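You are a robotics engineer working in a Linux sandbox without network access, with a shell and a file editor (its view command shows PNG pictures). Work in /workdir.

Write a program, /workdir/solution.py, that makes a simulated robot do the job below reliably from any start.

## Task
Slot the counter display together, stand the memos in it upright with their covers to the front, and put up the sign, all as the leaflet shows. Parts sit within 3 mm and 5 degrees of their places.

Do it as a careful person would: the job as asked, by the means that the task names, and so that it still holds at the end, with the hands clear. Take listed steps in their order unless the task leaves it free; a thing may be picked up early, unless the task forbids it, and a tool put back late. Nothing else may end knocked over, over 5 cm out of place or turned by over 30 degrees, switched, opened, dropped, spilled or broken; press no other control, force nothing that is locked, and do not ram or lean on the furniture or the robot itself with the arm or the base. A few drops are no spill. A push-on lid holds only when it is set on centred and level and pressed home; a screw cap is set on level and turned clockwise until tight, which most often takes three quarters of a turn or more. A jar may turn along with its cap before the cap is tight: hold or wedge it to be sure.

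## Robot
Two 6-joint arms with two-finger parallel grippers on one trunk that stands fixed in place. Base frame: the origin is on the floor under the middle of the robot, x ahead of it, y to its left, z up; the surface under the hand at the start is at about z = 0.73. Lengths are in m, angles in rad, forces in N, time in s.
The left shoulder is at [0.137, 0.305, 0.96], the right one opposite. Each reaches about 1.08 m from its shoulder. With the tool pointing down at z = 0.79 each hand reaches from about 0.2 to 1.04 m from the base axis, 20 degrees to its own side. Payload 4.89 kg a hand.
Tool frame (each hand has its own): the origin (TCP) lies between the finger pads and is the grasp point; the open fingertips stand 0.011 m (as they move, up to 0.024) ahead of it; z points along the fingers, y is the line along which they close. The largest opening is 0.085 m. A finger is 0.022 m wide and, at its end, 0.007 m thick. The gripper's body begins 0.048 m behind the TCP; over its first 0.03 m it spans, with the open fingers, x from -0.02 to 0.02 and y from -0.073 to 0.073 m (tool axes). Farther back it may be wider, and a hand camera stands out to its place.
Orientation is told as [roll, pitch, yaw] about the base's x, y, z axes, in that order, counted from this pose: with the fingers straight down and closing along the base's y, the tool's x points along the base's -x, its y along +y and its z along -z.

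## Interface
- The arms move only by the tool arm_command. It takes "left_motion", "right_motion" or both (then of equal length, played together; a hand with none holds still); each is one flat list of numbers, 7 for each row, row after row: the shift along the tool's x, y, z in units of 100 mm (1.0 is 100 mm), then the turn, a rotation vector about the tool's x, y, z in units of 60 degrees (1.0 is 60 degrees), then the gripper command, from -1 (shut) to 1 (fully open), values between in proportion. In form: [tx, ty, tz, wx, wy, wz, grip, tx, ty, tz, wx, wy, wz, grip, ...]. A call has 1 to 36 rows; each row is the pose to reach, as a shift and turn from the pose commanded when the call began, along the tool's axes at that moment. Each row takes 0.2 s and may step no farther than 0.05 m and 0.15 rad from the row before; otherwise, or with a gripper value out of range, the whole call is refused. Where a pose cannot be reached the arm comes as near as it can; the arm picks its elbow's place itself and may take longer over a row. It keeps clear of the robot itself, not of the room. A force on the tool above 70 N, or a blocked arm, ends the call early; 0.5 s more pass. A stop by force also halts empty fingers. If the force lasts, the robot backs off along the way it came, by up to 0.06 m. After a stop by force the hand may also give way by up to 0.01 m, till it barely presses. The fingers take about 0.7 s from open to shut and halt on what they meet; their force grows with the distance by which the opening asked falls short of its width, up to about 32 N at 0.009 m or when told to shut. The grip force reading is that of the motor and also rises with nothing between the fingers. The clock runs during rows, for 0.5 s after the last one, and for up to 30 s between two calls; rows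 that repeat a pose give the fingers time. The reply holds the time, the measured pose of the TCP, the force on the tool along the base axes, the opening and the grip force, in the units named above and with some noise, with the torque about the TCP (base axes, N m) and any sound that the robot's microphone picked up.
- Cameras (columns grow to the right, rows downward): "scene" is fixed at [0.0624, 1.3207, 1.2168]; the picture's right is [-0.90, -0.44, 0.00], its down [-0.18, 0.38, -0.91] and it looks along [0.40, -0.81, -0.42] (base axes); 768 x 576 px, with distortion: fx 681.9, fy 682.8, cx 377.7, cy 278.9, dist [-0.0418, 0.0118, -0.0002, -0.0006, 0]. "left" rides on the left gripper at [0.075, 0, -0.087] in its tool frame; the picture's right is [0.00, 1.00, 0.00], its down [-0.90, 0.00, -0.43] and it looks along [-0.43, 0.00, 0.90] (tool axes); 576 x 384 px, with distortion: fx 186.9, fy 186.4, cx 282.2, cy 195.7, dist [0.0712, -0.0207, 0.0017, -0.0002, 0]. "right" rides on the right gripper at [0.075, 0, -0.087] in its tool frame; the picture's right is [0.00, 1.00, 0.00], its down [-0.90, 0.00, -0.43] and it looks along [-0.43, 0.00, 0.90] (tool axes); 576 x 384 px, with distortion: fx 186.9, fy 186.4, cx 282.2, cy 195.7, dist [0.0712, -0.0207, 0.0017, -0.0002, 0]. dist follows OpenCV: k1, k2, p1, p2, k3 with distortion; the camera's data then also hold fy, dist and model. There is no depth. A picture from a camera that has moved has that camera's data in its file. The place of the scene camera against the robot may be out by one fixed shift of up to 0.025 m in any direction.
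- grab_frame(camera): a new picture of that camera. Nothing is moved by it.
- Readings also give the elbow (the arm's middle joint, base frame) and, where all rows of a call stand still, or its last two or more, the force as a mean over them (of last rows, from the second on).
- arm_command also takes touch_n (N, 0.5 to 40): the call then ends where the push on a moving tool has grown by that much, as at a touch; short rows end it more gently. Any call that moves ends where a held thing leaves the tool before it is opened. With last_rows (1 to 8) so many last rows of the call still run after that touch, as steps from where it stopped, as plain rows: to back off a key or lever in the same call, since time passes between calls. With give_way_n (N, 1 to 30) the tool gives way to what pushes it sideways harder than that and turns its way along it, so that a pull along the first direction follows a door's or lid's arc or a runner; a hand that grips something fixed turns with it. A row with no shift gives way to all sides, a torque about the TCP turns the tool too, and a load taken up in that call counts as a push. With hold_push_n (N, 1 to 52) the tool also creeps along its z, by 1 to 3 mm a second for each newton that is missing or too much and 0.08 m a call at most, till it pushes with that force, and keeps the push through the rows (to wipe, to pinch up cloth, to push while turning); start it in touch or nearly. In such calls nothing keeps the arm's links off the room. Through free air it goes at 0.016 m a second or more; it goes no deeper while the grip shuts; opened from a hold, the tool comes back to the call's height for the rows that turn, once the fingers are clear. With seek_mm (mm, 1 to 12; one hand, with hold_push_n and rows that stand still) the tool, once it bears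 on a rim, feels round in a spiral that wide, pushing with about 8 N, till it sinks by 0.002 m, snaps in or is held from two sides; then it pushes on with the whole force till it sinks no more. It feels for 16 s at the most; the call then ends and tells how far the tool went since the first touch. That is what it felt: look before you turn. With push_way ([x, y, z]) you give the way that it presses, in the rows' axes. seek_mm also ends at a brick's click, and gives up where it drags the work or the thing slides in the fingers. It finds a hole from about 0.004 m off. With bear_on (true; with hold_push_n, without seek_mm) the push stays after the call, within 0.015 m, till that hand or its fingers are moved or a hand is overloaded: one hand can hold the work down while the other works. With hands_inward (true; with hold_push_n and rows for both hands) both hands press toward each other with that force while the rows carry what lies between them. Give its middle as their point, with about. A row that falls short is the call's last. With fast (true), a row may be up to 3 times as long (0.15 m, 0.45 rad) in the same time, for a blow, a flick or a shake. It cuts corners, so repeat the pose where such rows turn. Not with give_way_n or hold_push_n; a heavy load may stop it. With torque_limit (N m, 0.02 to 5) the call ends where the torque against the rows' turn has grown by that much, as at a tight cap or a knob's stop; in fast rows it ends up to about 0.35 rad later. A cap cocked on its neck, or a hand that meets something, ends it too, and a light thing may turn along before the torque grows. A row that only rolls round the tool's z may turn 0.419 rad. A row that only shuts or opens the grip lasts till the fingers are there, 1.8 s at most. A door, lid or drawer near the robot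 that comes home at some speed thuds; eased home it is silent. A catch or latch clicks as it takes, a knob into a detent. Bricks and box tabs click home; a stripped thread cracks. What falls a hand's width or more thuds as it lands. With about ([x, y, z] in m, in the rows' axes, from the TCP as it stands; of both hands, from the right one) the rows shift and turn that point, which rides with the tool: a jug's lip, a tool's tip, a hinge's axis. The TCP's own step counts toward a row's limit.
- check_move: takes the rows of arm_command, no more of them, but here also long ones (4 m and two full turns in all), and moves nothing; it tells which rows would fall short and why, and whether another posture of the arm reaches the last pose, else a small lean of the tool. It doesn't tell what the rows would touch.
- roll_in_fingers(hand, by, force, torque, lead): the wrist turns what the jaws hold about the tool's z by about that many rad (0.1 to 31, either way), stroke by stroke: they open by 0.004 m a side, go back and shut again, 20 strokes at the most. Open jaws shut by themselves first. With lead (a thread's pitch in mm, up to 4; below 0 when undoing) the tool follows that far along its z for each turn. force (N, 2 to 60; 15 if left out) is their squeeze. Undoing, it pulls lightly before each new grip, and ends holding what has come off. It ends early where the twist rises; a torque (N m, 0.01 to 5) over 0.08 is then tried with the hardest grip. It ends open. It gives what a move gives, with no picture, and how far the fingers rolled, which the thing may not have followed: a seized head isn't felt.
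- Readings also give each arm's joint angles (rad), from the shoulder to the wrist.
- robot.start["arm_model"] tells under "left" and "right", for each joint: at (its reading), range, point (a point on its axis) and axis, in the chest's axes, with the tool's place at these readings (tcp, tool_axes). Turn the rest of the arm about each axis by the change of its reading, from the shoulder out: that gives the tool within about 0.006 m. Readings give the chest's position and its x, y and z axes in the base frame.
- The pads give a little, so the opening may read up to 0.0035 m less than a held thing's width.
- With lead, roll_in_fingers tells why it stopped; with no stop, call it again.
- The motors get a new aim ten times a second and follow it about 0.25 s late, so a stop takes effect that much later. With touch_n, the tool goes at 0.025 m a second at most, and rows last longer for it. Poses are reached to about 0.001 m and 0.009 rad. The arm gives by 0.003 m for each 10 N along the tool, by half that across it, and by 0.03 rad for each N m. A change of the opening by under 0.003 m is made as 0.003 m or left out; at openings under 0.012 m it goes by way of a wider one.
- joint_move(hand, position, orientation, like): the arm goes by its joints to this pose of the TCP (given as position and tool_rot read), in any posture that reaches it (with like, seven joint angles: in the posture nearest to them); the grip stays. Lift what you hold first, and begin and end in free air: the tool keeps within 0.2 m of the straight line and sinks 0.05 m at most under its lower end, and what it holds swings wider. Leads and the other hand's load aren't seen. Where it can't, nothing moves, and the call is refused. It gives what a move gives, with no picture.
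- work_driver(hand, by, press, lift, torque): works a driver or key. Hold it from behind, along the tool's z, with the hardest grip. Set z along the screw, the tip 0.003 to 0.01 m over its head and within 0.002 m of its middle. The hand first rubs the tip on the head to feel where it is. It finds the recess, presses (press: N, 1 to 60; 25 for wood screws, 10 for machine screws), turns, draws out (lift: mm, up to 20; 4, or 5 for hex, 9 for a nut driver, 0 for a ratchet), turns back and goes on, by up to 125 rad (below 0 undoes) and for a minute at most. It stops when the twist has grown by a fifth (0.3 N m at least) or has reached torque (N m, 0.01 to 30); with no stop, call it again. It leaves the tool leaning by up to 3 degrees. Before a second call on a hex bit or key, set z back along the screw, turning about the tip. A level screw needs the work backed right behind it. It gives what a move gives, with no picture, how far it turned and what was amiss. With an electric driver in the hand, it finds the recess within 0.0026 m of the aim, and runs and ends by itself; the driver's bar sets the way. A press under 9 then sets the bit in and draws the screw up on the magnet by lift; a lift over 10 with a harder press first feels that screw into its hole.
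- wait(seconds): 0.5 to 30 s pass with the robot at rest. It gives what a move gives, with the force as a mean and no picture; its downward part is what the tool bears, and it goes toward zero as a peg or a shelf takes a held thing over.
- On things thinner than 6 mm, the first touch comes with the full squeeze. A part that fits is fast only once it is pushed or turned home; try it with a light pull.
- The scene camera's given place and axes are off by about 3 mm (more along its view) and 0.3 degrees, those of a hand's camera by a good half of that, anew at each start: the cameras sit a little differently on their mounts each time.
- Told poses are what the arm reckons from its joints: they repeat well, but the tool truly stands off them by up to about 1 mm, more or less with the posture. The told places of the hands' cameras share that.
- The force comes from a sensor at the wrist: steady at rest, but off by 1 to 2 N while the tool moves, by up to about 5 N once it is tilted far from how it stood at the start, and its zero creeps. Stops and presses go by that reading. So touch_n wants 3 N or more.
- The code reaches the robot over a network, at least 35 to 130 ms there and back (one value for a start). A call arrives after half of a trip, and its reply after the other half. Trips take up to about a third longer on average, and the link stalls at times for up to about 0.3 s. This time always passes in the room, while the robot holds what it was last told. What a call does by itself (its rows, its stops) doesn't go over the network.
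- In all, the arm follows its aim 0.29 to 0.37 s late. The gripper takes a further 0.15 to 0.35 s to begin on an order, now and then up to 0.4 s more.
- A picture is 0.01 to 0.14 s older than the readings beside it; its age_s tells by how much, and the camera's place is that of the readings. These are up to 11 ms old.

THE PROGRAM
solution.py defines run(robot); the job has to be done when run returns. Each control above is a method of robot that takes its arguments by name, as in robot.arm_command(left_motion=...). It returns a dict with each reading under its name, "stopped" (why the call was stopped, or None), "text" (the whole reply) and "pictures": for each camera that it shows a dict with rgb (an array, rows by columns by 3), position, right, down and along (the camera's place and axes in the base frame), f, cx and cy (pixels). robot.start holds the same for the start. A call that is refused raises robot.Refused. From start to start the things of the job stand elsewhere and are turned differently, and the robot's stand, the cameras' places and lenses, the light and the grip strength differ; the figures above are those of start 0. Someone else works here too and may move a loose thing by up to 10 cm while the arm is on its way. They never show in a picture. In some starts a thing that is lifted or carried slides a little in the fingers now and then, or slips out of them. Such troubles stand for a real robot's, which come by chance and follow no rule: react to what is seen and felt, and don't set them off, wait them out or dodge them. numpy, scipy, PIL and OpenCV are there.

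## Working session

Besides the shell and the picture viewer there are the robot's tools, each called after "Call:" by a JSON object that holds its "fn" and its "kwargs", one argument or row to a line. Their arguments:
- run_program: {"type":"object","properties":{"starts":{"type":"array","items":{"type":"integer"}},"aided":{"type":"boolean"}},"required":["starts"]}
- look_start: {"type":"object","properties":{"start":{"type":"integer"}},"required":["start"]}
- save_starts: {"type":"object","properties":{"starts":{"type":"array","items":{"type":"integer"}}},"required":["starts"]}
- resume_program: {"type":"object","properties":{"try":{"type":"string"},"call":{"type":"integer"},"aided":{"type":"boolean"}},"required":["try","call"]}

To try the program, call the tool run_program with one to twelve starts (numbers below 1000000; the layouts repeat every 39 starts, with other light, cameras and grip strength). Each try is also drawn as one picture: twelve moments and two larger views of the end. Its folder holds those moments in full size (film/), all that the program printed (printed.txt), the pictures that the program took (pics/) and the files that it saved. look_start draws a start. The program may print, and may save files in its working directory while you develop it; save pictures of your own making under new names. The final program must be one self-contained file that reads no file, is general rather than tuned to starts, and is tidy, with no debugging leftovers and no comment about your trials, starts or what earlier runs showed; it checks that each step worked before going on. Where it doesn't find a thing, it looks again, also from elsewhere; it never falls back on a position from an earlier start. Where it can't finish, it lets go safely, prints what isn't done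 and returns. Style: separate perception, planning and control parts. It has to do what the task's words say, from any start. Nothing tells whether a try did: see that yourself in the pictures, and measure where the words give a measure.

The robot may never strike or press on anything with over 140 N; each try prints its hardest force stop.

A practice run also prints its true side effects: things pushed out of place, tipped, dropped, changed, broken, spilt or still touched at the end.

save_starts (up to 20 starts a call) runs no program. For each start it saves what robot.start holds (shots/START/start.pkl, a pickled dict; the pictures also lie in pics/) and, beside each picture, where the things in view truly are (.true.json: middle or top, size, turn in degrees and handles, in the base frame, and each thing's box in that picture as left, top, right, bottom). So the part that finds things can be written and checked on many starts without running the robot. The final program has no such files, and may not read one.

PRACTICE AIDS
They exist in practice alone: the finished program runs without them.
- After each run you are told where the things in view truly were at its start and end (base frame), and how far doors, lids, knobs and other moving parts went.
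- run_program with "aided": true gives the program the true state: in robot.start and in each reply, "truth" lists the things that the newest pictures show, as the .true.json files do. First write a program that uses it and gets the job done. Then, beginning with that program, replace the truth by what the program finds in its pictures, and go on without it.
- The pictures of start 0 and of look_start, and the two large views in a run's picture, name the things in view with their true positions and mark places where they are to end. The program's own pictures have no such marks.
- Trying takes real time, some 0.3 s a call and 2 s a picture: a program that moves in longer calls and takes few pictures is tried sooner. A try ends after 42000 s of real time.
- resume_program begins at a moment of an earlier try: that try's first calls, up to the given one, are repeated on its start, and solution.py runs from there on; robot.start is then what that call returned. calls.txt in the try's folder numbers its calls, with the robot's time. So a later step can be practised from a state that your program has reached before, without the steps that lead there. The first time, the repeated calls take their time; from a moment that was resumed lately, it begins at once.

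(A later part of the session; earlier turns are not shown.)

```bash
cd /workdir && cat src/d_survey.py src/e_scene.py
```

```text
def ramp(value, low, high):
    return np.clip((value - low) / (high - low), 0, 1)


def colour_shares(hues):
    """How much each pixel looks like each of the kit's colours, up to 1. Dark means darker than what is round it."""
    light, red, yellow = np.moveaxis(hues, -1, 0)
    round_about = cv2.GaussianBlur(hues, (0, 0), 8)[..., 0]
    wood = ramp(yellow, 0.1, 0.2) * ramp(red, 0.02, 0.1) * ramp(red + yellow, 1.0, 0.8)
    teal, purple = ramp(red, -0.1, -0.3), ramp(yellow, -0.1, -0.22) * ramp(red, -0.1, 0.0)
    orange = ramp(red + yellow, 0.65, 0.85) * ramp(yellow, 0.2, 0.35) * ramp(red, 0.2, 0.3)
    return {"wood": wood, "walnut": wood * ramp(light, 0.15, -0.45), "birch": wood * ramp(light, -1.0, -0.6),
            "teal": teal, "purple": purple, "orange": orange, "cover": np.maximum.reduce([teal, purple, orange]),
            "crimson": ramp(red - yellow, 0.35, 0.6) * ramp(red, 0.4, 0.6), "yellow": ramp(yellow - red, 0.35, 0.6),
            "plain": ramp(np.hypot(red, yellow), 0.25, 0.12), "dark": np.clip((round_about - light) / 0.2, -1, 1)}


class Survey:
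    """What several views agree on at each spot of level planes over the table."""

    CELL = 0.004

    def __init__(self, views, low, high, hiding=Boxes()):
        self.views, self.hiding, self.layers = views, hiding, {}
        self.low = np.array(low[:2], float)
        self.size = 2 * np.ceil((np.array(high[:2]) - self.low) / self.CELL / 2).astype(int)

    def layer(self, height):
        level = round(height / self.CELL)
        if level not in self.layers:
            spots = self.low + (2 * np.stack(np.indices(self.size // 2), -1) + 0.5) * self.CELL
            points = np.insert(spots, 2, TABLE_Z + level * self.CELL, axis=-1)
            sums, weights = {}, 0.1
            for view in self.views:
                looks, weight = self._looks(view, points)
                sums = {name: sums.get(name, 0) + weight * look for name, look in looks.items()}
                weights = weights + weight
            self.layers[level] = {name: (total / weights).astype(np.float32) for name, total in sums.items()}
        return self.layers[level]

    def _looks(self, view, points):
        def to_cells(image):
            return cv2.resize(image, tuple(self.size[::-1].tolist()), interpolation=cv2.INTER_AREA)

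        sight = view.pose[:3, 3] - points
        seen = view.sees(points.reshape(-1, 3), self.hiding).reshape(points.shape[:2])
        sharp = np.minimum(1, view.focal[0] * 0.0025 * sight[..., 2] / (sight ** 2).sum(-1)).clip(0) ** 2
        weight = to_cells(cv2.erode(seen.astype(np.float32), np.ones((3, 3))) * sharp)
        fine = cv2.resize(view.project(points).astype(np.float32), None, fx=4, fy=4)
        hues = view.sample(view.hues, fine)
        dx, dy = (cv2.Sobel(hues, cv2.CV_32F, *order, scale=1 / 8) for order in ((0, 1), (1, 0)))
        xx, yy, xy = (cv2.GaussianBlur((a * b).sum(-1), (0, 0), 1.0) for a, b in ((dx, dx), (dy, dy), (dx, dy)))
        energy = xx + yy + 0.04 ** 2
        looks = {"cos": to_cells((yy - xx) / energy), "sin": to_cells(-2 * xy / energy)}
        return {**colour_shares(to_cells(hues)), **looks}, weight

    def places(self, members, count, yaws):
        """The likeliest poses, each with its score, of a group of (shape, pose within the group)."""
        marks = [(look, carry(T, points), weight / len(points), heading(T))
                 for shape, T in members for look, points, weight in shape.marks]
        total = sum(max(weight, 0) * len(points) for _, points, weight, _ in marks)
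        pad = int(max(norm(points[:, :2], axis=1).max() for _, points, _, _ in marks) / self.CELL) + 2
        found = []
        for yaw in yaws:
            score = np.zeros(self.size, np.float32)
            for look, points, weight, turn in marks:
                layer, twice = self.layer(points[0, 2]), 2 * (yaw + turn)
                image = layer[look] if look != "edge" else cv2.addWeighted(
                    layer["cos"], np.cos(twice), layer["sin"], np.sin(twice), 0)
                image = cv2.copyMakeBorder(image * np.float32(weight / total), *[pad] * 4, cv2.BORDER_CONSTANT)
                for i, j in np.round(carry(standing(0, 0, 0, yaw), points)[:, :2] / self.CELL).astype(int) + pad:
                    score += image[i:i + self.size[0], j:j + self.size[1]]
            peaks = np.argwhere((score == cv2.dilate(score, np.ones((7, 7)))) & (score > 0.6 * score.max()))
            found += [(score[tuple(at)], *(self.low + at * self.CELL), yaw) for at in peaks]
        best = []
        for score, x, y, yaw in sorted(found, reverse=True):
            if all(np.hypot(x - b[1], y - b[2]) > 0.025 or abs(wrap(yaw - b[3])) > 15 * DEG for b in best):
                best.append((score, x, y, yaw))
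            if len(best) == count:
                break
        return [(score, standing(x, y, TABLE_Z, yaw)) for score, x, y, yaw in best]

    def sprawls(self, part, floors):
        """Poses, the likeliest first, in which a part may rest with an edge on one of the floors."""
        shape, pad, tallest, found = part.shape, 40, 0.135, []
        colour, weight, xs, zs = COATS[shape]
        coat = np.array(list(itertools.product(xs, [0], zs))) * MM
        layers = [self.layer(height) for height in np.arange(0, max(floors) + tallest + 2 * self.CELL, self.CELL)]
        cos, sin, tint = (np.array([layer[look] for layer in layers]) for look in ("cos", "sin", part.colour or colour))
        looks = [(cos * np.cos(twice) + sin * np.sin(twice)) / 30 for twice in np.arange(12) * np.pi / 6]
        looks = np.pad(np.int16(1e4 * np.array(looks + [tint * weight / len(coat)])), [(0, 0)] * 2 + [(pad, pad)] * 2)
        looks = np.lib.stride_tricks.sliding_window_view(looks, self.size, (2, 3))
        for side, tilt, floor in itertools.product((0, 90), range(0, 360, 6), floors):
            T = resting(shape.boxes, pose(turn=tilt * DEG * X) @ pose(turn=side * DEG * Y) @ pose(-shape.middle), floor)
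            if shape.boxes.at(T).corners()[:, 2].max() > floor + tallest:
                continue
            ways = shape.edges[:, 1:] @ T[:3, :3].T
            shown = np.nonzero((ways[:, 1:, 2].max(1) > 0.3) & (abs(ways[:, 0, 2]) < 0.7))[0]
            shown = shown[np.linspace(0, len(shown) - 1, 30).astype(int)]
            points, angles = carry(T, np.r_[shape.edges[shown, 0], coat]), np.arctan2(*ways[shown, 0, 1::-1].T)
            for yaw in np.arange(0, 360, 4) * DEG:
                i, j, level = np.round(carry(standing(0, 0, 0, yaw), points) / self.CELL).astype(int).T
                look = np.r_[np.round((angles + yaw) / (15 * DEG)).astype(int) % 12, [12] * len(coat)]
                score = looks[look, level, i + pad, j + pad].sum(0, dtype=np.int16)
                spot = self.low + self.CELL * np.array(np.unravel_index(score.argmax(), score.shape))
                found.append((score.max(), standing(*spot, TABLE_Z, yaw) @ T))
        return [T for _, T in sorted(found, key=lambda entry: -entry[0])]


class Scene:
    """What is known of the things on the table, and the ways to bring that up to date from pictures."""

    ON_TABLE = spread(3, 3, 0, 0, 0, 1)
    AREA = (0.05, -0.7), (1.35, 1.2)
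    STANDS = (RAIL_RACK, LONG_RACK, SHORT_RACK, UPRIGHT_RACK, BASE, LEAFLET)

    def __init__(self):
        self.bodies = []
        self.stands = {}
        self.fitter = Fitter(self.bodies)
        self.least_share = {shape: 0.18 if shape is LEAFLET else 0.3 for shape in self.STANDS}
        self.good_share = dict.fromkeys(self.STANDS, 0.42)

    def group(self, root):
        """A stand, followed by what it carries."""
        return [root] + [b for b in self.bodies if root in b.lineage()[1:]]

    def borne_out(self, views, root):
        """How well the views show a stand with what it carries, leaving out the white rails, which glare hides."""
        return self.fitter.match(views, [b for b in self.group(root) if b.shape is not RAIL])

    def obstacles(self, without=()):
        return Boxes.join(b.boxes for b in self.bodies if b not in without)

    def unused(self):
        """The parts that are not yet in the display."""
        return [b for b in self.bodies if b not in self.stands.values() and b.parent is not self.stands[BASE]]

    def skyline(self):
        """The height of the tallest thing of the kit that stands on the table."""
        stands = [root for root in self.stands.values() if root.shape is not LEAFLET]
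        return max([b.boxes.corners()[:, 2].max() for root in stands for b in self.group(root)], default=TABLE_Z)

    def footprint(self, further=()):
        """The outline round all stands, inside which there is sure to be table, and round further points."""
        corners = np.concatenate([np.reshape(further, (-1, 3))] + [root.boxes.corners() for root in self.stands.values()])
        return cv2.convexHull(corners[:, :2].astype(np.float32))

    def forget(self):
        self.bodies.clear()
        self.stands.clear()

    def discover(self, views, enough):
        """Look for the stands that are still missing: the racks, the base and the leaflet."""
        survey = Survey(views, *self.AREA)
        for shape in self.STANDS:
            if shape not in self.stands:
                root = Body(shape, np.eye(4))
                members = [root] + [Body(part, seat, root, RACK_PLAY[part]) for part, seat in RACK_SEATS.get(shape, [])]
                if self.place(members, survey, np.arange(0, 360, 4) * DEG, enough):
                    self.stands[shape] = root
                    self.bodies += members
        return len(self.stands) == len(self.STANDS)

    def find_again(self, views, root):
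        """Look for a stand round the place where it was last seen."""
        middle, yaws = root.pose[:2, 3], heading(root.pose) + np.arange(-60, 61, 3) * DEG
        return self.place(self.group(root), Survey(views, middle - 0.34, middle + 0.34), yaws, 0.6)

    def place(self, members, survey, yaws, enough):
        """Put a stand, with what it carries, where the survey's pictures show it best, if that scores enough."""
        root, others = members[0], self.obstacles(members)
        layout = [(b.shape, inv(root.pose) @ b.pose) for b in members]
        scored = []
        before = root.local
        for colours, root.local in survey.places(layout, 14, yaws):
            if len(scored) < 6 and root.boxes.gap(others) > -0.012:
                views = nearest_views(survey.views, root, 4)
                self.fitter.search(views, members, root, spread(12, 12, 0, 0, 0, 4), tries=1500)
                self.fitter.refine(views, members, {root: self.ON_TABLE}, widths=(1.5, 1.0))
                scored.append((self.fitter.match(views, members).share + 0.5 * colours, colours, root.local))
        note('place', root.shape.name, *['%.2f/%.2f(%d,%d,%d)' % (s - c / 2, c, *(twist(T)[[0, 1, 5]] / [MM, MM, DEG])) for s, c, T in scored])
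        score, _, best = max(scored, key=lambda entry: entry[0], default=(0, 0, before))
        root.local = best if score > enough else before
        return score > enough

    def fit(self, views, bodies, widths=(1.5, 1.0, 0.7, 0.7)):
        """Refine the bodies, and the cameras' mounts with them, each within its play."""
        movers = list(bodies) + [view.mount for view in views]
        plays = {m: self.ON_TABLE if m.play is None else m.play for m in movers}
        return self.fitter.refine(views, bodies, plays, {m: m.seat for m in movers if m.play is not None}, widths)

    def fit_all(self, views):
        """Refine everything at once, with the cameras' mounts taken anew."""
        for view in views:
            view.mount.local = view.mount.seat
        self.fit(views, self.bodies, (2.5, 2.0, 1.5))
        self.fit(views, self.bodies)

    def track(self, views, root, span=spread(10, 6, 0, 0, 0, 1.5)):
        """Bring a stand and what it carries up to date. False if the views do not show it where it was."""
        group = self.group(root)
        before = {mover: mover.local for mover in group + [view.mount for view in views]}
        leading = [view for view in views if view.mount.firm] or views
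        self.fitter.search(leading, group, root, span, tries=2500)
        for view in views:
            if view not in leading:
                self.fitter.search([view], group, view.mount, spread(3, 3, 3), tries=500)
        self.fit(views, group, (2.0, 1.5, 1.0, 0.7))
        match = self.borne_out(views, root)
        note('track', root.shape.name, *match, mm(inv(before[root]) @ root.local)[[0, 1, 5]], *[x for v in views[:3] for x in ('|', *self.fitter.match([v], group), mm(inv(v.mount.seat) @ v.mount.local)[:3].round(1))])
        if match.share < self.good_share[root.shape]:
            note('lost', root.shape.name, *match)
            for mover, local in before.items():
                mover.local = local
        return match.share >= self.good_share[root.shape]

    def locate(self, views, part, span, pivot=np.eye(4), others=(), floor=-np.inf):
        """Find a part within a span of where it is thought to be, or of one of the other poses given.

        It is moved far only if that fits better, and never under the floor, a height in its carrier's frame.
        Returns the share of its edges that are borne out.
        """
        start, found = part.local, []
        for (k, part.local), searched in itertools.product(enumerate((start, *others)), (False, True)):
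            if searched:
                self.fitter.search(views, [part], part, span, pivot)
            self.fitter.refine(views, [part], {part: part.play})
            sunk = ramp(floor - part.shape.boxes.at(part.local).corners()[:, 2].min(), 0.0015, 0.004)
            found.append((self.fitter.match(views, [part]).share - 0.04 * (searched + (k > 0)) - sunk, part.local))
        share, part.local = max(found, key=lambda entry: entry[0])
        note('locate', part.shape.name, *[s for s, T in found], mm(inv(start) @ part.local), *['%.2f/%d' % self.fitter.match([v], [part]) for v in views])
        return share

    def fallen_poses(self, views, part, dropped, floors):
        """Where a dropped part may be: tipped over on the spot, or wherever the views suggest and it has room."""
        shape, others, spot = part.shape, self.obstacles([part]), dropped[:2, 3]
        upright, likely = standing(*spot, 0, heading(dropped)), []
        for T in Survey(views, spot - 0.22, spot + 0.22, others.grown(0.002)).sprawls(part, floors)[:6000]:
            boxes = shape.boxes.at(T)
            corners = boxes.corners()
            if len(likely) < 25 and all(norm(corners - other, axis=1).max() > 0.015 for _, other in likely):
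                if -0.007 < boxes.gap(others) < (np.inf if corners[:, 2].min() < TABLE_Z + 0.003 else 0.006):
                    likely.append((T, corners))
        return [resting(shape.boxes, upright @ pose(aside * MM * Y, tilt * DEG * X), TABLE_Z + floors[-1])
                for aside in (-16, 0, 16) for tilt in range(-96, 97, 12)] + [T for T, _ in likely]

    def find_fallen(self, views, part, dropped, floors):
        """Find a part that lies or leans loose near where it was dropped. Returns the share of its edges borne out."""
        shape, others = part.shape, self.obstacles([part])
        pivot = pose(shape.middle)

        def fitted(start, spans):
            part.local = start
            for span in spans:
                self.fitter.search(nearest_views(views, part, 4), [part], part, span, pivot, 800)
            self.fitter.refine(views, [part], {part: spread(3, 3, 3, 3, 3, 3)})
            share, count = self.fitter.match(views, [part])
            sunk = max(-part.boxes.gap(others), TABLE_Z - part.boxes.corners()[:, 2].min())
            return share * ramp(count, 0, 60 * len(views)) - 0.3 * ramp(sunk, 0.005, 0.014), part.local

        def turned(T):
            share, T = fitted(T, spans[1:])
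            return share + 0.05 * T[:3, 0] @ dropped[:3, 0] + 0.05 * T[2, 2] + self.printed(views, part), share, T

        part.parent, spans = None, (spread(0, 10, 0, 7, 0, 7), spread(9, 0, 6, 0, 5, 0), spread(0, 6, 0, 3, 0, 3))
        found = sorted((fitted(T, spans) for T in self.fallen_poses(views, part, dropped, floors)), key=lambda e: -e[0])
        flips = [turned(T @ pivot @ pose(turn=np.pi * axis) @ inv(pivot)) for _, T in found[:3] for axis in (0 * X, X, Y, Z)]
        note('fallen', part.shape.name, *[s for s, _ in found[:5]], '|', *['%.2f/%.2f' % f[:2] for f in flips])
        _, share, part.local = max(flips, key=lambda entry: entry[0])
        return share

    def out_of_place(self, views):
        """The stands, with their shares of edges borne out, that the views should show well but do not."""
        matches = {root: self.borne_out(views, root) for root in self.stands.values()}
        note('stands', *['%.2f/%d' % m for m in matches.values()])
        return [(root, share) for root, (share, count) in matches.items()
                if count > 100 and share < self.least_share[root.shape]]

    def align_camera(self, views):
        """Find how the scene camera truly stands, from those of its views that the arms hide least."""
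        views = sorted(views, key=lambda view: self.fitter.match([view], self.bodies).count)[-2:]
        mount = views[0].mount
        self.fitter.search(views, self.bodies, mount, spread(30, 30, 30))
        self.fitter.refine(views, self.bodies, {mount: mount.play}, widths=(2, 1.5, 1, 0.7, 0.7))
        note('scene camera', mm(mount.local), *self.fitter.match(views, self.bodies))

    def face_hues(self, views, body, xs, side, zs):
        """For each view that faces it, a patch of one face of a part (x by z), not a number where hidden."""
        depth = side * (body.shape.boxes.halves[0, 1] / MM + 0.2)
        points = carry(body.pose, np.array(list(itertools.product(xs, [depth], zs))) * MM)
        for view in views:
            if side * body.pose[:3, 1] @ unit(view.pose[:3, 3] - points.mean(0)) > 0.15:
                hues = view.sample(view.hues, view.project(points))
                hues[~view.sees(points, self.obstacles([body]).grown(0.002))] = np.nan
                yield hues.reshape(len(xs), len(zs), 3)

    def lettering(self, views, body, side):
        """How much lighter the line of a part's title is, on one of its faces, than the ground over and under it."""
        (xs, zs, aside), total, count = TITLES[body.shape], 0.0, 1
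        for patch in self.face_hues(views, body, xs, side, zs):
            lines = patch[np.isfinite(patch).all((1, 2)), :, 0]
            light = lines.sum(0)
            total += (light[aside:-aside] - np.maximum(light[:-2 * aside], light[2 * aside:])).max().clip(0)
            count += len(lines)
        return total / count

    def printed(self, views, body):
        """How well the views show a part's print where it belongs: above zero for, below zero against."""
        total = 0.0
        for side, x0, x1, z0, z1, paleness in PRINTS.get(body.shape, ()):
            patches = self.face_hues(views, body, range(x0, x1), side, [*range(z0, z1), z0 - 5, z1 + 4])
            lines = [norm(line[:, 1:], axis=1) for patch in patches for line in patch if np.isfinite(line).all()]
            pale = np.clip([1 - chroma[:-2].mean() / (chroma[-2:].mean() + 0.01) for chroma in lines], 0, 1)
            total += (paleness * (2 * pale - paleness)).sum() / max(len(lines), x1 - x0)
        return total

    def backwards(self, views, body):
        """How much more a part's back looks like its front than its front does."""
        return self.lettering(views, body, 1) - self.lettering(views, body, -1)

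    def read_memos(self, views):
        """Turn each memo so that its cover is the face with the title, and give it its colour.

        Where the two faces look much alike, its neighbours in the rack decide.
        """
        for rack in (self.stands[LONG_RACK], self.stands[SHORT_RACK]):
            memos = self.group(rack)[1:]
            doubts = [self.backwards(views, memo) for memo in memos]
            note('memo', np.array(doubts))
            for memo, doubt in zip(memos, doubts + np.mean(doubts)):
                memo.seat = memo.local = memo.seat @ standing(0, 0, 0, np.pi * (doubt > 0))
            self.track(nearest_views(views, rack, 4), rack, spread(7, 2, 0, 0, 0, 1))
        memos, angles = [b for b in self.bodies if b.shape is MEMO], []
        for memo in memos:
            patches = [p.reshape(-1, 3) for side in (-1, 1)
                       for p in self.face_hues(views, memo, range(-24, 25, 6), side, range(84, 123, 4))]
            _, red, yellow = np.nanmedian(np.concatenate(patches + [np.zeros((1, 3))]), 0)
            angles.append(wrap(np.arctan2(yellow, red) - 70 * DEG))
        note('colours', np.sort(angles) / DEG + 70)
        for rank, k in enumerate(np.argsort(angles)):
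            memos[k].colour = ("purple", "orange", "teal")[rank * 3 // len(memos)]

    def read_name_rail(self, views):
        """Turn the name rail so that its front is the face with the lettering."""
        rail = next(b for b in self.bodies if b.shape is NAME_RAIL)
        note('lettering', self.lettering(views, rail, -1), self.lettering(views, rail, 1))
        rail.seat = rail.local = rail.seat @ standing(0, 0, 0, np.pi * (self.backwards(views, rail) > 0.1))


def align_hand_camera(view, tool):
    """Find how a hand's camera truly sits, from the open gripper in its picture and the tool's pose."""
    fitter, gripper, mount = Fitter([]), [Body(gripper_outline(), tool)], view.mount
    fitter.search([view], gripper, mount, spread(6, 6, 7), tries=40000)
    fitter.refine([view], gripper, {mount: mount.play}, {mount: mount.seat})
    note('fingers', mm(mount.local), *fitter.match([view], gripper))
    if fitter.match([view], gripper).share > 0.45:
        mount.seat, mount.play = mount.local, spread(0.2, 0.4, 0.3, 0.1, 0.08, 0.08)
    mount.local = mount.seat


def nearest_views(views, body, count):
    """The views that show a body largest."""
    points = body.boxes.corners()

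    def size(view):
        return view.sees(points, Boxes()).mean() * view.focal[0] / norm(view.pose[:3, 3] - points.mean(0))

    return sorted(views, key=size, reverse=True)[:count]
```

```bash
cd /workdir && sed -n 1,330p src/f_planning.py
```

```text
# ======================================================================================
# Planning
# ======================================================================================

# How a kind of part is handled, in millimetres: the spots (x, top, thickness) where it may be held,
# how far the fingers reach down over it, their opening on the way in and on the way out, how far over
# its seat it may be let go, and the turns about the vertical with which it looks the same.
Handling = namedtuple("Handling", "spots overlaps approach release early turns")
RAIL_SPOTS = [(x, 40, 4) for x in (0, 11, -11, 22, -22, 66, -66, 77, -77, 88, -88, 99, -99, 110, -110)]
HANDLING = {
    BASE: Handling([(x, 72, 37) for x in (0, 15, -15)], (22,), 60, 60, 0, (0,)),
    UPRIGHT: Handling([(x, 106, 4) for x in (10, 19, 27)], (28, 20), 20, 16, 0, (0,)),
    NAME_RAIL: Handling(RAIL_SPOTS, (16, 12), 20, 14, 12, (0,)),
    RAIL: Handling(RAIL_SPOTS, (16, 12), 20, 14, 12, (0, np.pi)),
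    MEMO: Handling([(x, 127, 8) for x in (0, 14, -12, 28, -22)], (25,), 24, 20, 0, (0,)),
    SIGN: Handling([(0, 122, 8), (22, 120, 2), (40, 120, 2)], (20, 14), 24, 20, 10, (0,)),
}

# For a part that lies about, in millimetres: its size, the spots along its length where it may be held across,
# and the axes along which the fingers may then close and point.
Girth = namedtuple("Girth", "size spots axes")
ROUND_Z = (X, Y), (X, -Y), (Y, X), (Y, -X), (Y, Z)
RAIL_GIRTH = Girth((288, 4, 40), [(x, 0, 20) for x in (0, 22, -22, 66, -66, 88, -88, 110, -110, 128, -128)],
                   ((Z, Y), (Z, -Y), (Y, Z)))
GIRTHS = {
    UPRIGHT: Girth((73, 4, 106), [(0, 0, z) for z in (28, 20, 12, 36)], ROUND_Z),
    NAME_RAIL: RAIL_GIRTH,
    RAIL: RAIL_GIRTH,
    MEMO: Girth((81, 8, 127), [(0, 0, z) for z in (55, 40, 70, 25, 85, 100, 12, 115)], ROUND_Z),
    SIGN: Girth((8, 8, 122), [(0, 0, z) for z in (60, 45, 30, 15, 72)], ROUND_Z),
}

# How a kind of part goes into its seat. Heights are in millimetres over the seat.
#   slack: how exactly it is aimed, along and through its face    push: the force that ends its way down
#   halts: the heights at which it is looked at again             steer: the errors that are put right from there on
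#   lifts: how often it is eased up a little when it sticks       engaged: the height under which it may be let go
#   snug: whether it tends to stay high                           play, search: its play in the seat, and how far
#                                                                               round there it is looked for
Fit = namedtuple("Fit", "slack push halts steer lifts engaged snug play search")
UNSTEERED, LENGTHWISE, ALONG_FACE, IN_PLANE = np.array([[0, 0, 0, 0, 0, 0], [1, 0, 0, 0, 0, 0],
                                                        [1, 0, 0, 0, 1, 0], [1, 0, 1, 0, 1, 0]])
RAIL_FIT = Fit((0.5, 0.6), 9, (28, 14), LENGTHWISE, 0, 37, True,
               spread(0.3, 0.3, 0.5, 0.4, 0.15, 0.05), spread(0, 0, 20, 0, 4, 0))
FITS = {
    UPRIGHT: Fit((0.7, 0.4), 13, (45, 22, 11), ALONG_FACE, 3, 4.5, True,
                 spread(0.4, 0.3, 0.5, 0.5, 0.3, 0.3), spread(6, 0, 12, 0, 7, 0)),
    NAME_RAIL: RAIL_FIT,
    RAIL: RAIL_FIT,
    MEMO: Fit((0.6, 0.9), 4, (28,), ALONG_FACE, 0, 2.5, False,
              spread(1, 2, 0.5, 2, 0.3, 1), spread(0, 4, 12, 5, 5, 0)),
    SIGN: Fit((0.5, 0.5), 7, (14,), UNSTEERED, 0, 14, False,
              spread(0.4, 0.4, 0.7, 1, 1, 3), spread(0, 0, 14, 3, 3, 0)),
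}

Setting = namedtuple("Setting", "seat early")


class Pick(namedtuple("Pick", "hand part grasp")):
    """A hand, a part, and the tool's pose in the part's frame."""

    @property
    def by_edges(self):
        return abs(self.grasp[1, 1]) < 0.7

    @property
    def from_top(self):
        return self.grasp[2, 2] < -0.4 and not self.by_edges

    @property
    def width(self):
        """The part's width between the fingers."""
        shape = self.part.shape
        return (GIRTHS[shape].size[abs(self.grasp[:3, 1]).argmax()] if self.by_edges else HANDLING[shape].spots[0][2]) * MM

    @property
    def opening(self):
        """The opening of the fingers on their way in."""
        return min(self.width + 0.012, WIDEST) if self.by_edges else HANDLING[self.part.shape].approach * MM

    def fingers(self):
        """The room that the gripper needs, open and shut."""
        return Boxes.join([gripper_boxes(self.opening), gripper_boxes(self.width).grown(-0.0013)])


def pointing(place, yaw=0.0, tilt=0.0):
    """A tool pose with the fingers down, then tilted forward, then turned about the vertical."""
    return standing(*place, yaw) @ pose(turn=(0, -tilt, 0)) @ pose(turn=FINGERS_DOWN)


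def is_loose(part):
    return part.parent is None and part.shape is not BASE


def squared(part):
    """A part's pose as the fingers will have it: they square it up to its seat, except within its own plane."""
    lean = twist(inv(part.seat) @ part.local)
    return part.parent.pose @ part.seat @ untwist(lean * IN_PLANE) if part.parent else part.pose


def raised(T, *heights):
    """A pose, or each of several, at these heights over where it is."""
    return np.array([shifted(T, height * UP) for height in heights])


def backed(T, *distances):
    """A tool pose, or each of several, drawn back along its fingers by these distances."""
    return np.array([T @ pose((0, 0, -distance)) for distance in distances])


@lru_cache(maxsize=None)
def grasps(shape, shallow=False):
    """Ways to hold a part by its faces from above: their costs, and the tool's poses in the part's frame."""
    how, costs, poses = HANDLING[shape], [], []
    overlaps = (how.overlaps[0], 15, 10) if shallow else how.overlaps
    for (x, z, thickness), overlap, tilt, flip in itertools.product(how.spots, overlaps, range(-52, 53, 4), (0, np.pi)):
        costs.append(abs(tilt) / 10 + abs(x - how.spots[0][0]) / 30 + (overlaps[0] - overlap) / 4)
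        top = pointing((x * MM, TOP_STEP_Y * MM * (shape is BASE), z * MM), flip, tilt * DEG)
        poses.append(top @ pose((0, 0, (overlap - finger_tip(thickness * MM)) * MM)))
    return np.array(costs), np.array(poses)


@lru_cache(maxsize=None)
def loose_grasps(shape):
    """Ways to hold a part that lies about: from its top as usual, or from another side."""
    (size, spots, axes), (costs, poses), faces = GIRTHS[shape], map(list, grasps(shape, shallow=True)), []
    for spot, (y, z), sign in itertools.product(np.array(spots), axes, (-1, 1)):
        width, depth = abs(y) @ size, abs(z) @ size
        face = pose((spot - ((spot - size[2] / 2 * Z) @ z + depth / 2) * z) * MM, np.c_[sign * np.cross(y, z), sign * y, z])
        if not any(np.allclose(face, other) for other in faces):
            faces.append(face)
            for overlap, tilt in itertools.product((20, 12, 7, 5.5, 4.3, 3.5, 2.8, 2.1), np.arange(-45, 46, 15) * DEG):
                if 0.4 * min(depth, 25) < overlap < depth + 10:
                    ahead = (overlap - 11 * abs(np.sin(tilt))) / np.cos(tilt) - finger_tip(width * MM)
                    costs.append(3 * abs(tilt) + norm(spot - spots[0]) / 30 + 8 / overlap)
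                    poses.append(face @ pose(turn=tilt * Y) @ pose(ahead * MM * Z))
    return np.array(costs), np.array(poses)


class Step:
    """One step of the leaflet: a kind of part and its seat in the base's frame.

    Entry is the height over its seat at which the part first meets the display as it then stands.
    """

    def __init__(self, name, shape, colour, seat, entry, display):
        self.name, self.shape, self.colour = name, shape, colour
        self.seat, self.entry, self.display = seat, entry, display
        self.part, self.home, self.picks = None, seat, []
        self.stuck = self.done = False

    def way_in(self, height):
        """The part's pose at a height over its seat, in the seat's frame.

        An upright leans forward and slides down the back of its slot, so as to clear the low ledge in front.
        """
        if self.shape is not UPRIGHT:
            return pose(height * UP)
        heel = 36.5 * MM * X
        back = np.interp(height / MM, (0, 5, 40, 58), (0, 1, 1, -1)) * MM
        lean = np.interp(height / MM, (0.5, 6), (0, -1.5)) * DEG
        return pose(heel + back * X + height * UP, lean * Y) @ pose(-heel)

    def release_heights(self, tools, obstacles, spare):
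        """How far over these tool poses the part must be let go for the fingers to have room; else infinite.

        With spare, some room is kept for the errors of a grasp that is still to be made.
        """
        how, (margin, over) = HANDLING[self.shape], (0.0012, 0) if spare else (0.0003, 2)
        fingers = gripper_boxes(how.release * MM)
        clear, early = np.ones(len(tools), bool), np.full(len(tools), np.inf)
        for height in np.r_[np.linspace(self.entry + 0.012, 0.02, 4), np.arange(16, -1, -2) * MM]:
            clear[clear] = fingers.gaps_at(shifted(tools[clear], height * UP), obstacles, 2 * margin) > margin
            early[clear] = height
        return np.where(early <= (how.early + over) * MM, early, np.inf)

    @cached_property
    def grasps(self):
        """Those grasps, with their costs, that leave the hand room at the seat."""
        costs, holds = grasps(self.shape)
        costs = costs + self.release_heights(self.seat @ holds, self.display, True) / 0.006
        return costs[costs < np.inf], holds[costs < np.inf]


def leaflet_steps():
    """The leaflet's steps in their order."""
    rows = [(f"upright {k + 1}", UPRIGHT, None, (x, 0, 4), 90, 68) for k, x in enumerate(SLOTS_X)]
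    rows += [(f"rail {k}" if k else "name rail", RAIL if k else NAME_RAIL, None, (0, y, z), 0, 36)
             for k, (y, z) in enumerate(RAILS_YZ)]
    rows += [(f"{colour} memo of row {k + 1}", MEMO, colour, (x, y, z), 0, min(70, 112 - z))
             for k, (y, z) in enumerate(POCKETS_YZ) for x, colour in zip(POCKETS_X, COLUMNS)]
    rows += [("sign", SIGN, None, SIGN_XYZ, 0, 26)]
    steps, display = [], BASE.boxes
    for name, shape, colour, place, yaw, entry in rows:
        steps.append(Step(name, shape, colour, standing(*np.array(place) * MM, yaw * DEG), entry * MM, display))
        display = Boxes.join([display, shape.boxes.at(steps[-1].seat)])
    return steps


class Paths:
    """Reach, clearance and routes for the arms."""

    RESTS = {"left": (0.34, 0.58, 1.16), "right": (0.36, -0.56, 1.16)}
    TABLE = Boxes.drawn((0, 1600, -1200, 1400, 600, 1000 * TABLE_Z))
    ROOM = Boxes.join([TABLE, Boxes.drawn((-300, 170, -500, 500, 0, 900))])
    MAST = np.array([-0.05, 0.0])

    def __init__(self, scene, hands):
        self.scene, self.hands = scene, hands

    def other(self, hand):
        return self.hands[hand is self.hands[0]]

    def rest(self, hand):
        return pointing(self.RESTS[hand.side])

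    def obstacles(self, hand, without=(), beside=None):
        """What a hand must avoid while the other one is at a given pose, or else at rest."""
        other = self.other(hand)
        beside = self.rest(other) if beside is None else beside
        return Boxes.join([self.scene.obstacles(without), other.boxes(0.008, 0.008, beside)])

    def strain(self, hand, poses):
        """How awkward a way through poses (the first axis) is for an arm; infinite if it is out of reach."""
        q, limits = hand.arm.joints(poses), hand.arm.limits
        spare, elbow = np.minimum(q - limits[:, 0], limits[:, 1] - q).min((0, -1)), q[..., 2].min(0)
        lean, room = abs(hand.arm.lean(q)).max(0), hand.arm.room(q, self.MAST).min(0)
        possible = (spare > 0.06) & (elbow > 0.14) & (lean < 1.2) & (room > 0.112) & (np.ptp(q[..., 5], axis=0) < 1)
        cost = 6 * ramp(elbow, 0.7, -0.3) + 8 * ramp(elbow, 0.28, 0.14) + 3 * ramp(spare, 0.3, 0.06) + ramp(lean, 0.8, 1.2)
        return np.where(possible, cost, np.inf)

    def is_clear(self, hand, poses, tool, obstacles, margin):
        """Whether, at these poses, tool and arm keep off the obstacles and the robot, and off each other."""
        q = hand.arm.joints(poses)
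        links, into_tool = hand.arm.links(q), inv(poses).reshape(-1, 1, 4, 4)
        own_arm = Boxes(into_tool @ links.frames.reshape(-1, 6, 4, 4)[:, :4], links.halves.reshape(-1, 6, 3)[:, :4])
        return (tool.at(poses).gap(Boxes.join([obstacles, self.ROOM]), 2 * margin) > margin
                and links.gap(Boxes.join([obstacles, self.TABLE.grown(0.01)]), 0.02) > 0.008
                and hand.arm.room(q, self.MAST).min() > 0.106
                and own_arm.gap(tool, 0.02) > min(0.003 + 2 * margin, 0.012))

    def highest(self, hand, T, height):
        """The pose raised by as much of the height as the arm can reach."""
        while height > 0 and self.strain(hand, raised(T, height)) > 8:
            height -= 0.004
        return shifted(T, max(height, 0) * UP)

    def ladder(self, hand, T, tool, obstacles):
        """Postures that rise from a pose through free room, drawing in where the arm is too short or roofed over."""
        rungs = [T]
        while rungs[-1][2, 3] < 1.25 and len(rungs) < 60:
            inward = unit((hand.arm.foot - rungs[-1][:3, 3]) * (1, 1, 0))
            steps = (shifted(rungs[-1], 0.012 * UP + pull * MM * inward) for pull in sorted(range(-12, 40, 3), key=abs))
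            rung = next((T for T in steps if self.strain(hand, T[None]) < 11), None)
            if rung is None or not self.is_clear(hand, rung, tool, obstacles, 0.0003):
                rung = shifted(rungs[-1], 0.012 * inward)
                if self.strain(hand, rung[None]) > 11 or not self.is_clear(hand, rung, tool, obstacles, 0.015):
                    break
            rungs.append(rung)
        return list(hand.arm.joints(np.array(rungs)))

    def climb(self, hand):
        """Joint postures that lead a hand, with its load, up as far as it has room."""
        return self.ladder(hand, hand.aim, hand.tool(), self.obstacles(hand, [hand.load], self.other(hand).pose))

    def route(self, hand, goal):
        """Joint postures that lead a hand, with its load, to a pose through free room; or None."""
        tool, obstacles = hand.tool(), self.obstacles(hand, [hand.load], self.other(hand).pose)
        up, down = self.climb(hand), self.ladder(hand, goal, tool, obstacles)
        overhead = Boxes.join([obstacles, self.ROOM.at(pose((0, 0, self.scene.skyline() - TABLE_Z - 0.015)))])
        middle = hand.arm.tool((up[0] + down[0]) / 2)[:3, 3] - hand.arm.foot
        inside = hand.arm.foot + 0.5 * unit(middle * (1, 1, 0)) + (1.2 - hand.arm.foot[2]) * UP
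        detour = hand.arm.joints(pointing(inside))

        def is_free(postures, boxes, margin):
            ways = [np.linspace(a, b, int(abs(b - a) @ (1.0, 0.9, 0.5, 0.3, 0.3, 0.15) / 0.015) + 2)
                    for a, b in zip(postures, postures[1:])]
            poses = hand.arm.tool(np.concatenate(ways))
            return (tool.at(poses).gap(Boxes.join([boxes, self.ROOM]), 2 * margin) > margin
                    and self.is_clear(hand, poses, tool, obstacles, 0.001))

        for boxes, margin in ((overhead, 0.03), (obstacles, 0.03), (obstacles, 0.012), (obstacles, 0.004)):
            free = [[k for k, q in enumerate(rungs) if is_free([q, q], boxes, margin)] for rungs in (up, down)]
            pairs = sorted(itertools.product(*(sorted(set(ks[::4] + ks[-1:])) for ks in free)), key=sum)
            for by_detour, (i, j) in itertools.product((False, True), pairs):
                between = [np.r_[detour[:5], q[5]] for q in (up[i], down[j])] if by_detour else []
                if is_free([up[i], *between, down[j]], boxes, margin):
                    return up[1:i + 1] + between + down[j::-1]
        return None

    def viewpoints(self, hand, points, distances, worth, obstacles):
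        """Costs and tool poses, best first, from which a hand's camera frames the points.

        Worth tells, from 0 to 1, how good a place for the camera is.
        """
        middle = (points.min(0) + points.max(0)) / 2
        cameras = np.concatenate([pose(middle) @ OUTLOOKS @ pose((0, 0, -distance)) for distance in distances])
        tools, eyes = cameras @ pose(-CAMERA_PLACE), cameras[:, 0, :3, 3]
        x, y, z = np.moveaxis((points - eyes[:, None])[:, None] @ cameras[..., :3, :3], -1, 0)
        framed = ((abs(y) < 1.1 * z) & (-0.55 * z < x) & (x < 0.33 * z)).mean(-1)
        costs = self.strain(hand, tools[None]) + 10 * (1 - framed) + 0.2 * abs(hand.arm.joints(tools) - hand.joints)[..., 5]
        known = self.scene.footprint([*self.RESTS.values(), *(each.arm.foot for each in self.hands)])
        for k, wrist in enumerate((cameras[:, 0] @ (0, 0, -0.15, 1))[:, :2].tolist()):
            usable = (costs[k] < 14).any() and cv2.pointPolygonTest(known, wrist, True) > -0.06
            costs[k] += -4 * np.log(worth(eyes[k]) + 0.01) if usable else np.inf
        costs, tools = np.nan_to_num(costs, nan=np.inf).ravel(), tools.reshape(-1, 4, 4)
        for k in np.argsort(costs)[:min(400, (costs < 22).sum())]:
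            if self.is_clear(hand, tools[k], hand.tool(), obstacles, 0.03):
                yield costs[k], tools[k]

    def overview(self, points, toward, distance):
        """A hand and a tool pose whose camera sees the points from about the given direction; or None."""
        middle, options = (points.min(0) + points.max(0)) / 2, []
        for hand in [hand for hand in self.hands if hand.load] or self.hands:
            found = self.viewpoints(hand, points, (distance,), lambda eye: (0.5 + unit(eye - middle) @ unit(toward) / 2) ** 6,
                                    self.obstacles(hand, [hand.load]))
            options += [(cost + (hand.duty is RESTING), hand, T) for cost, T in itertools.islice(found, 1)]
        return min(options, key=lambda option: option[0])[1:] if options else None

    def watch_route(self, worker, part, poses, tools):
        """A route for the other hand to a good view of a part's face, while part and worker go through poses."""
        helper, things = self.other(worker), self.scene.obstacles([part])
        outline = part.shape.edges[::len(part.shape.edges) // 30, 0]
        stages = [(carry(T, outline), Boxes.join([things, worker.boxes(0.001, 0.005, tool)])) for T, tool in zip(poses, tools)]

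        def worth(eye):
            sight = eye - stages[-1][0].mean(0)
            seen = np.mean([~hiding.hide(eye, points + 0.003 * unit(sight)) for points, hiding in stages])
            return seen * abs(unit(sight) @ poses[0][:3, 1]) * 0.2 / norm(sight)

        found = self.viewpoints(helper, np.concatenate([points for points, _ in stages]), (0.2, 0.26, 0.34), worth,
```

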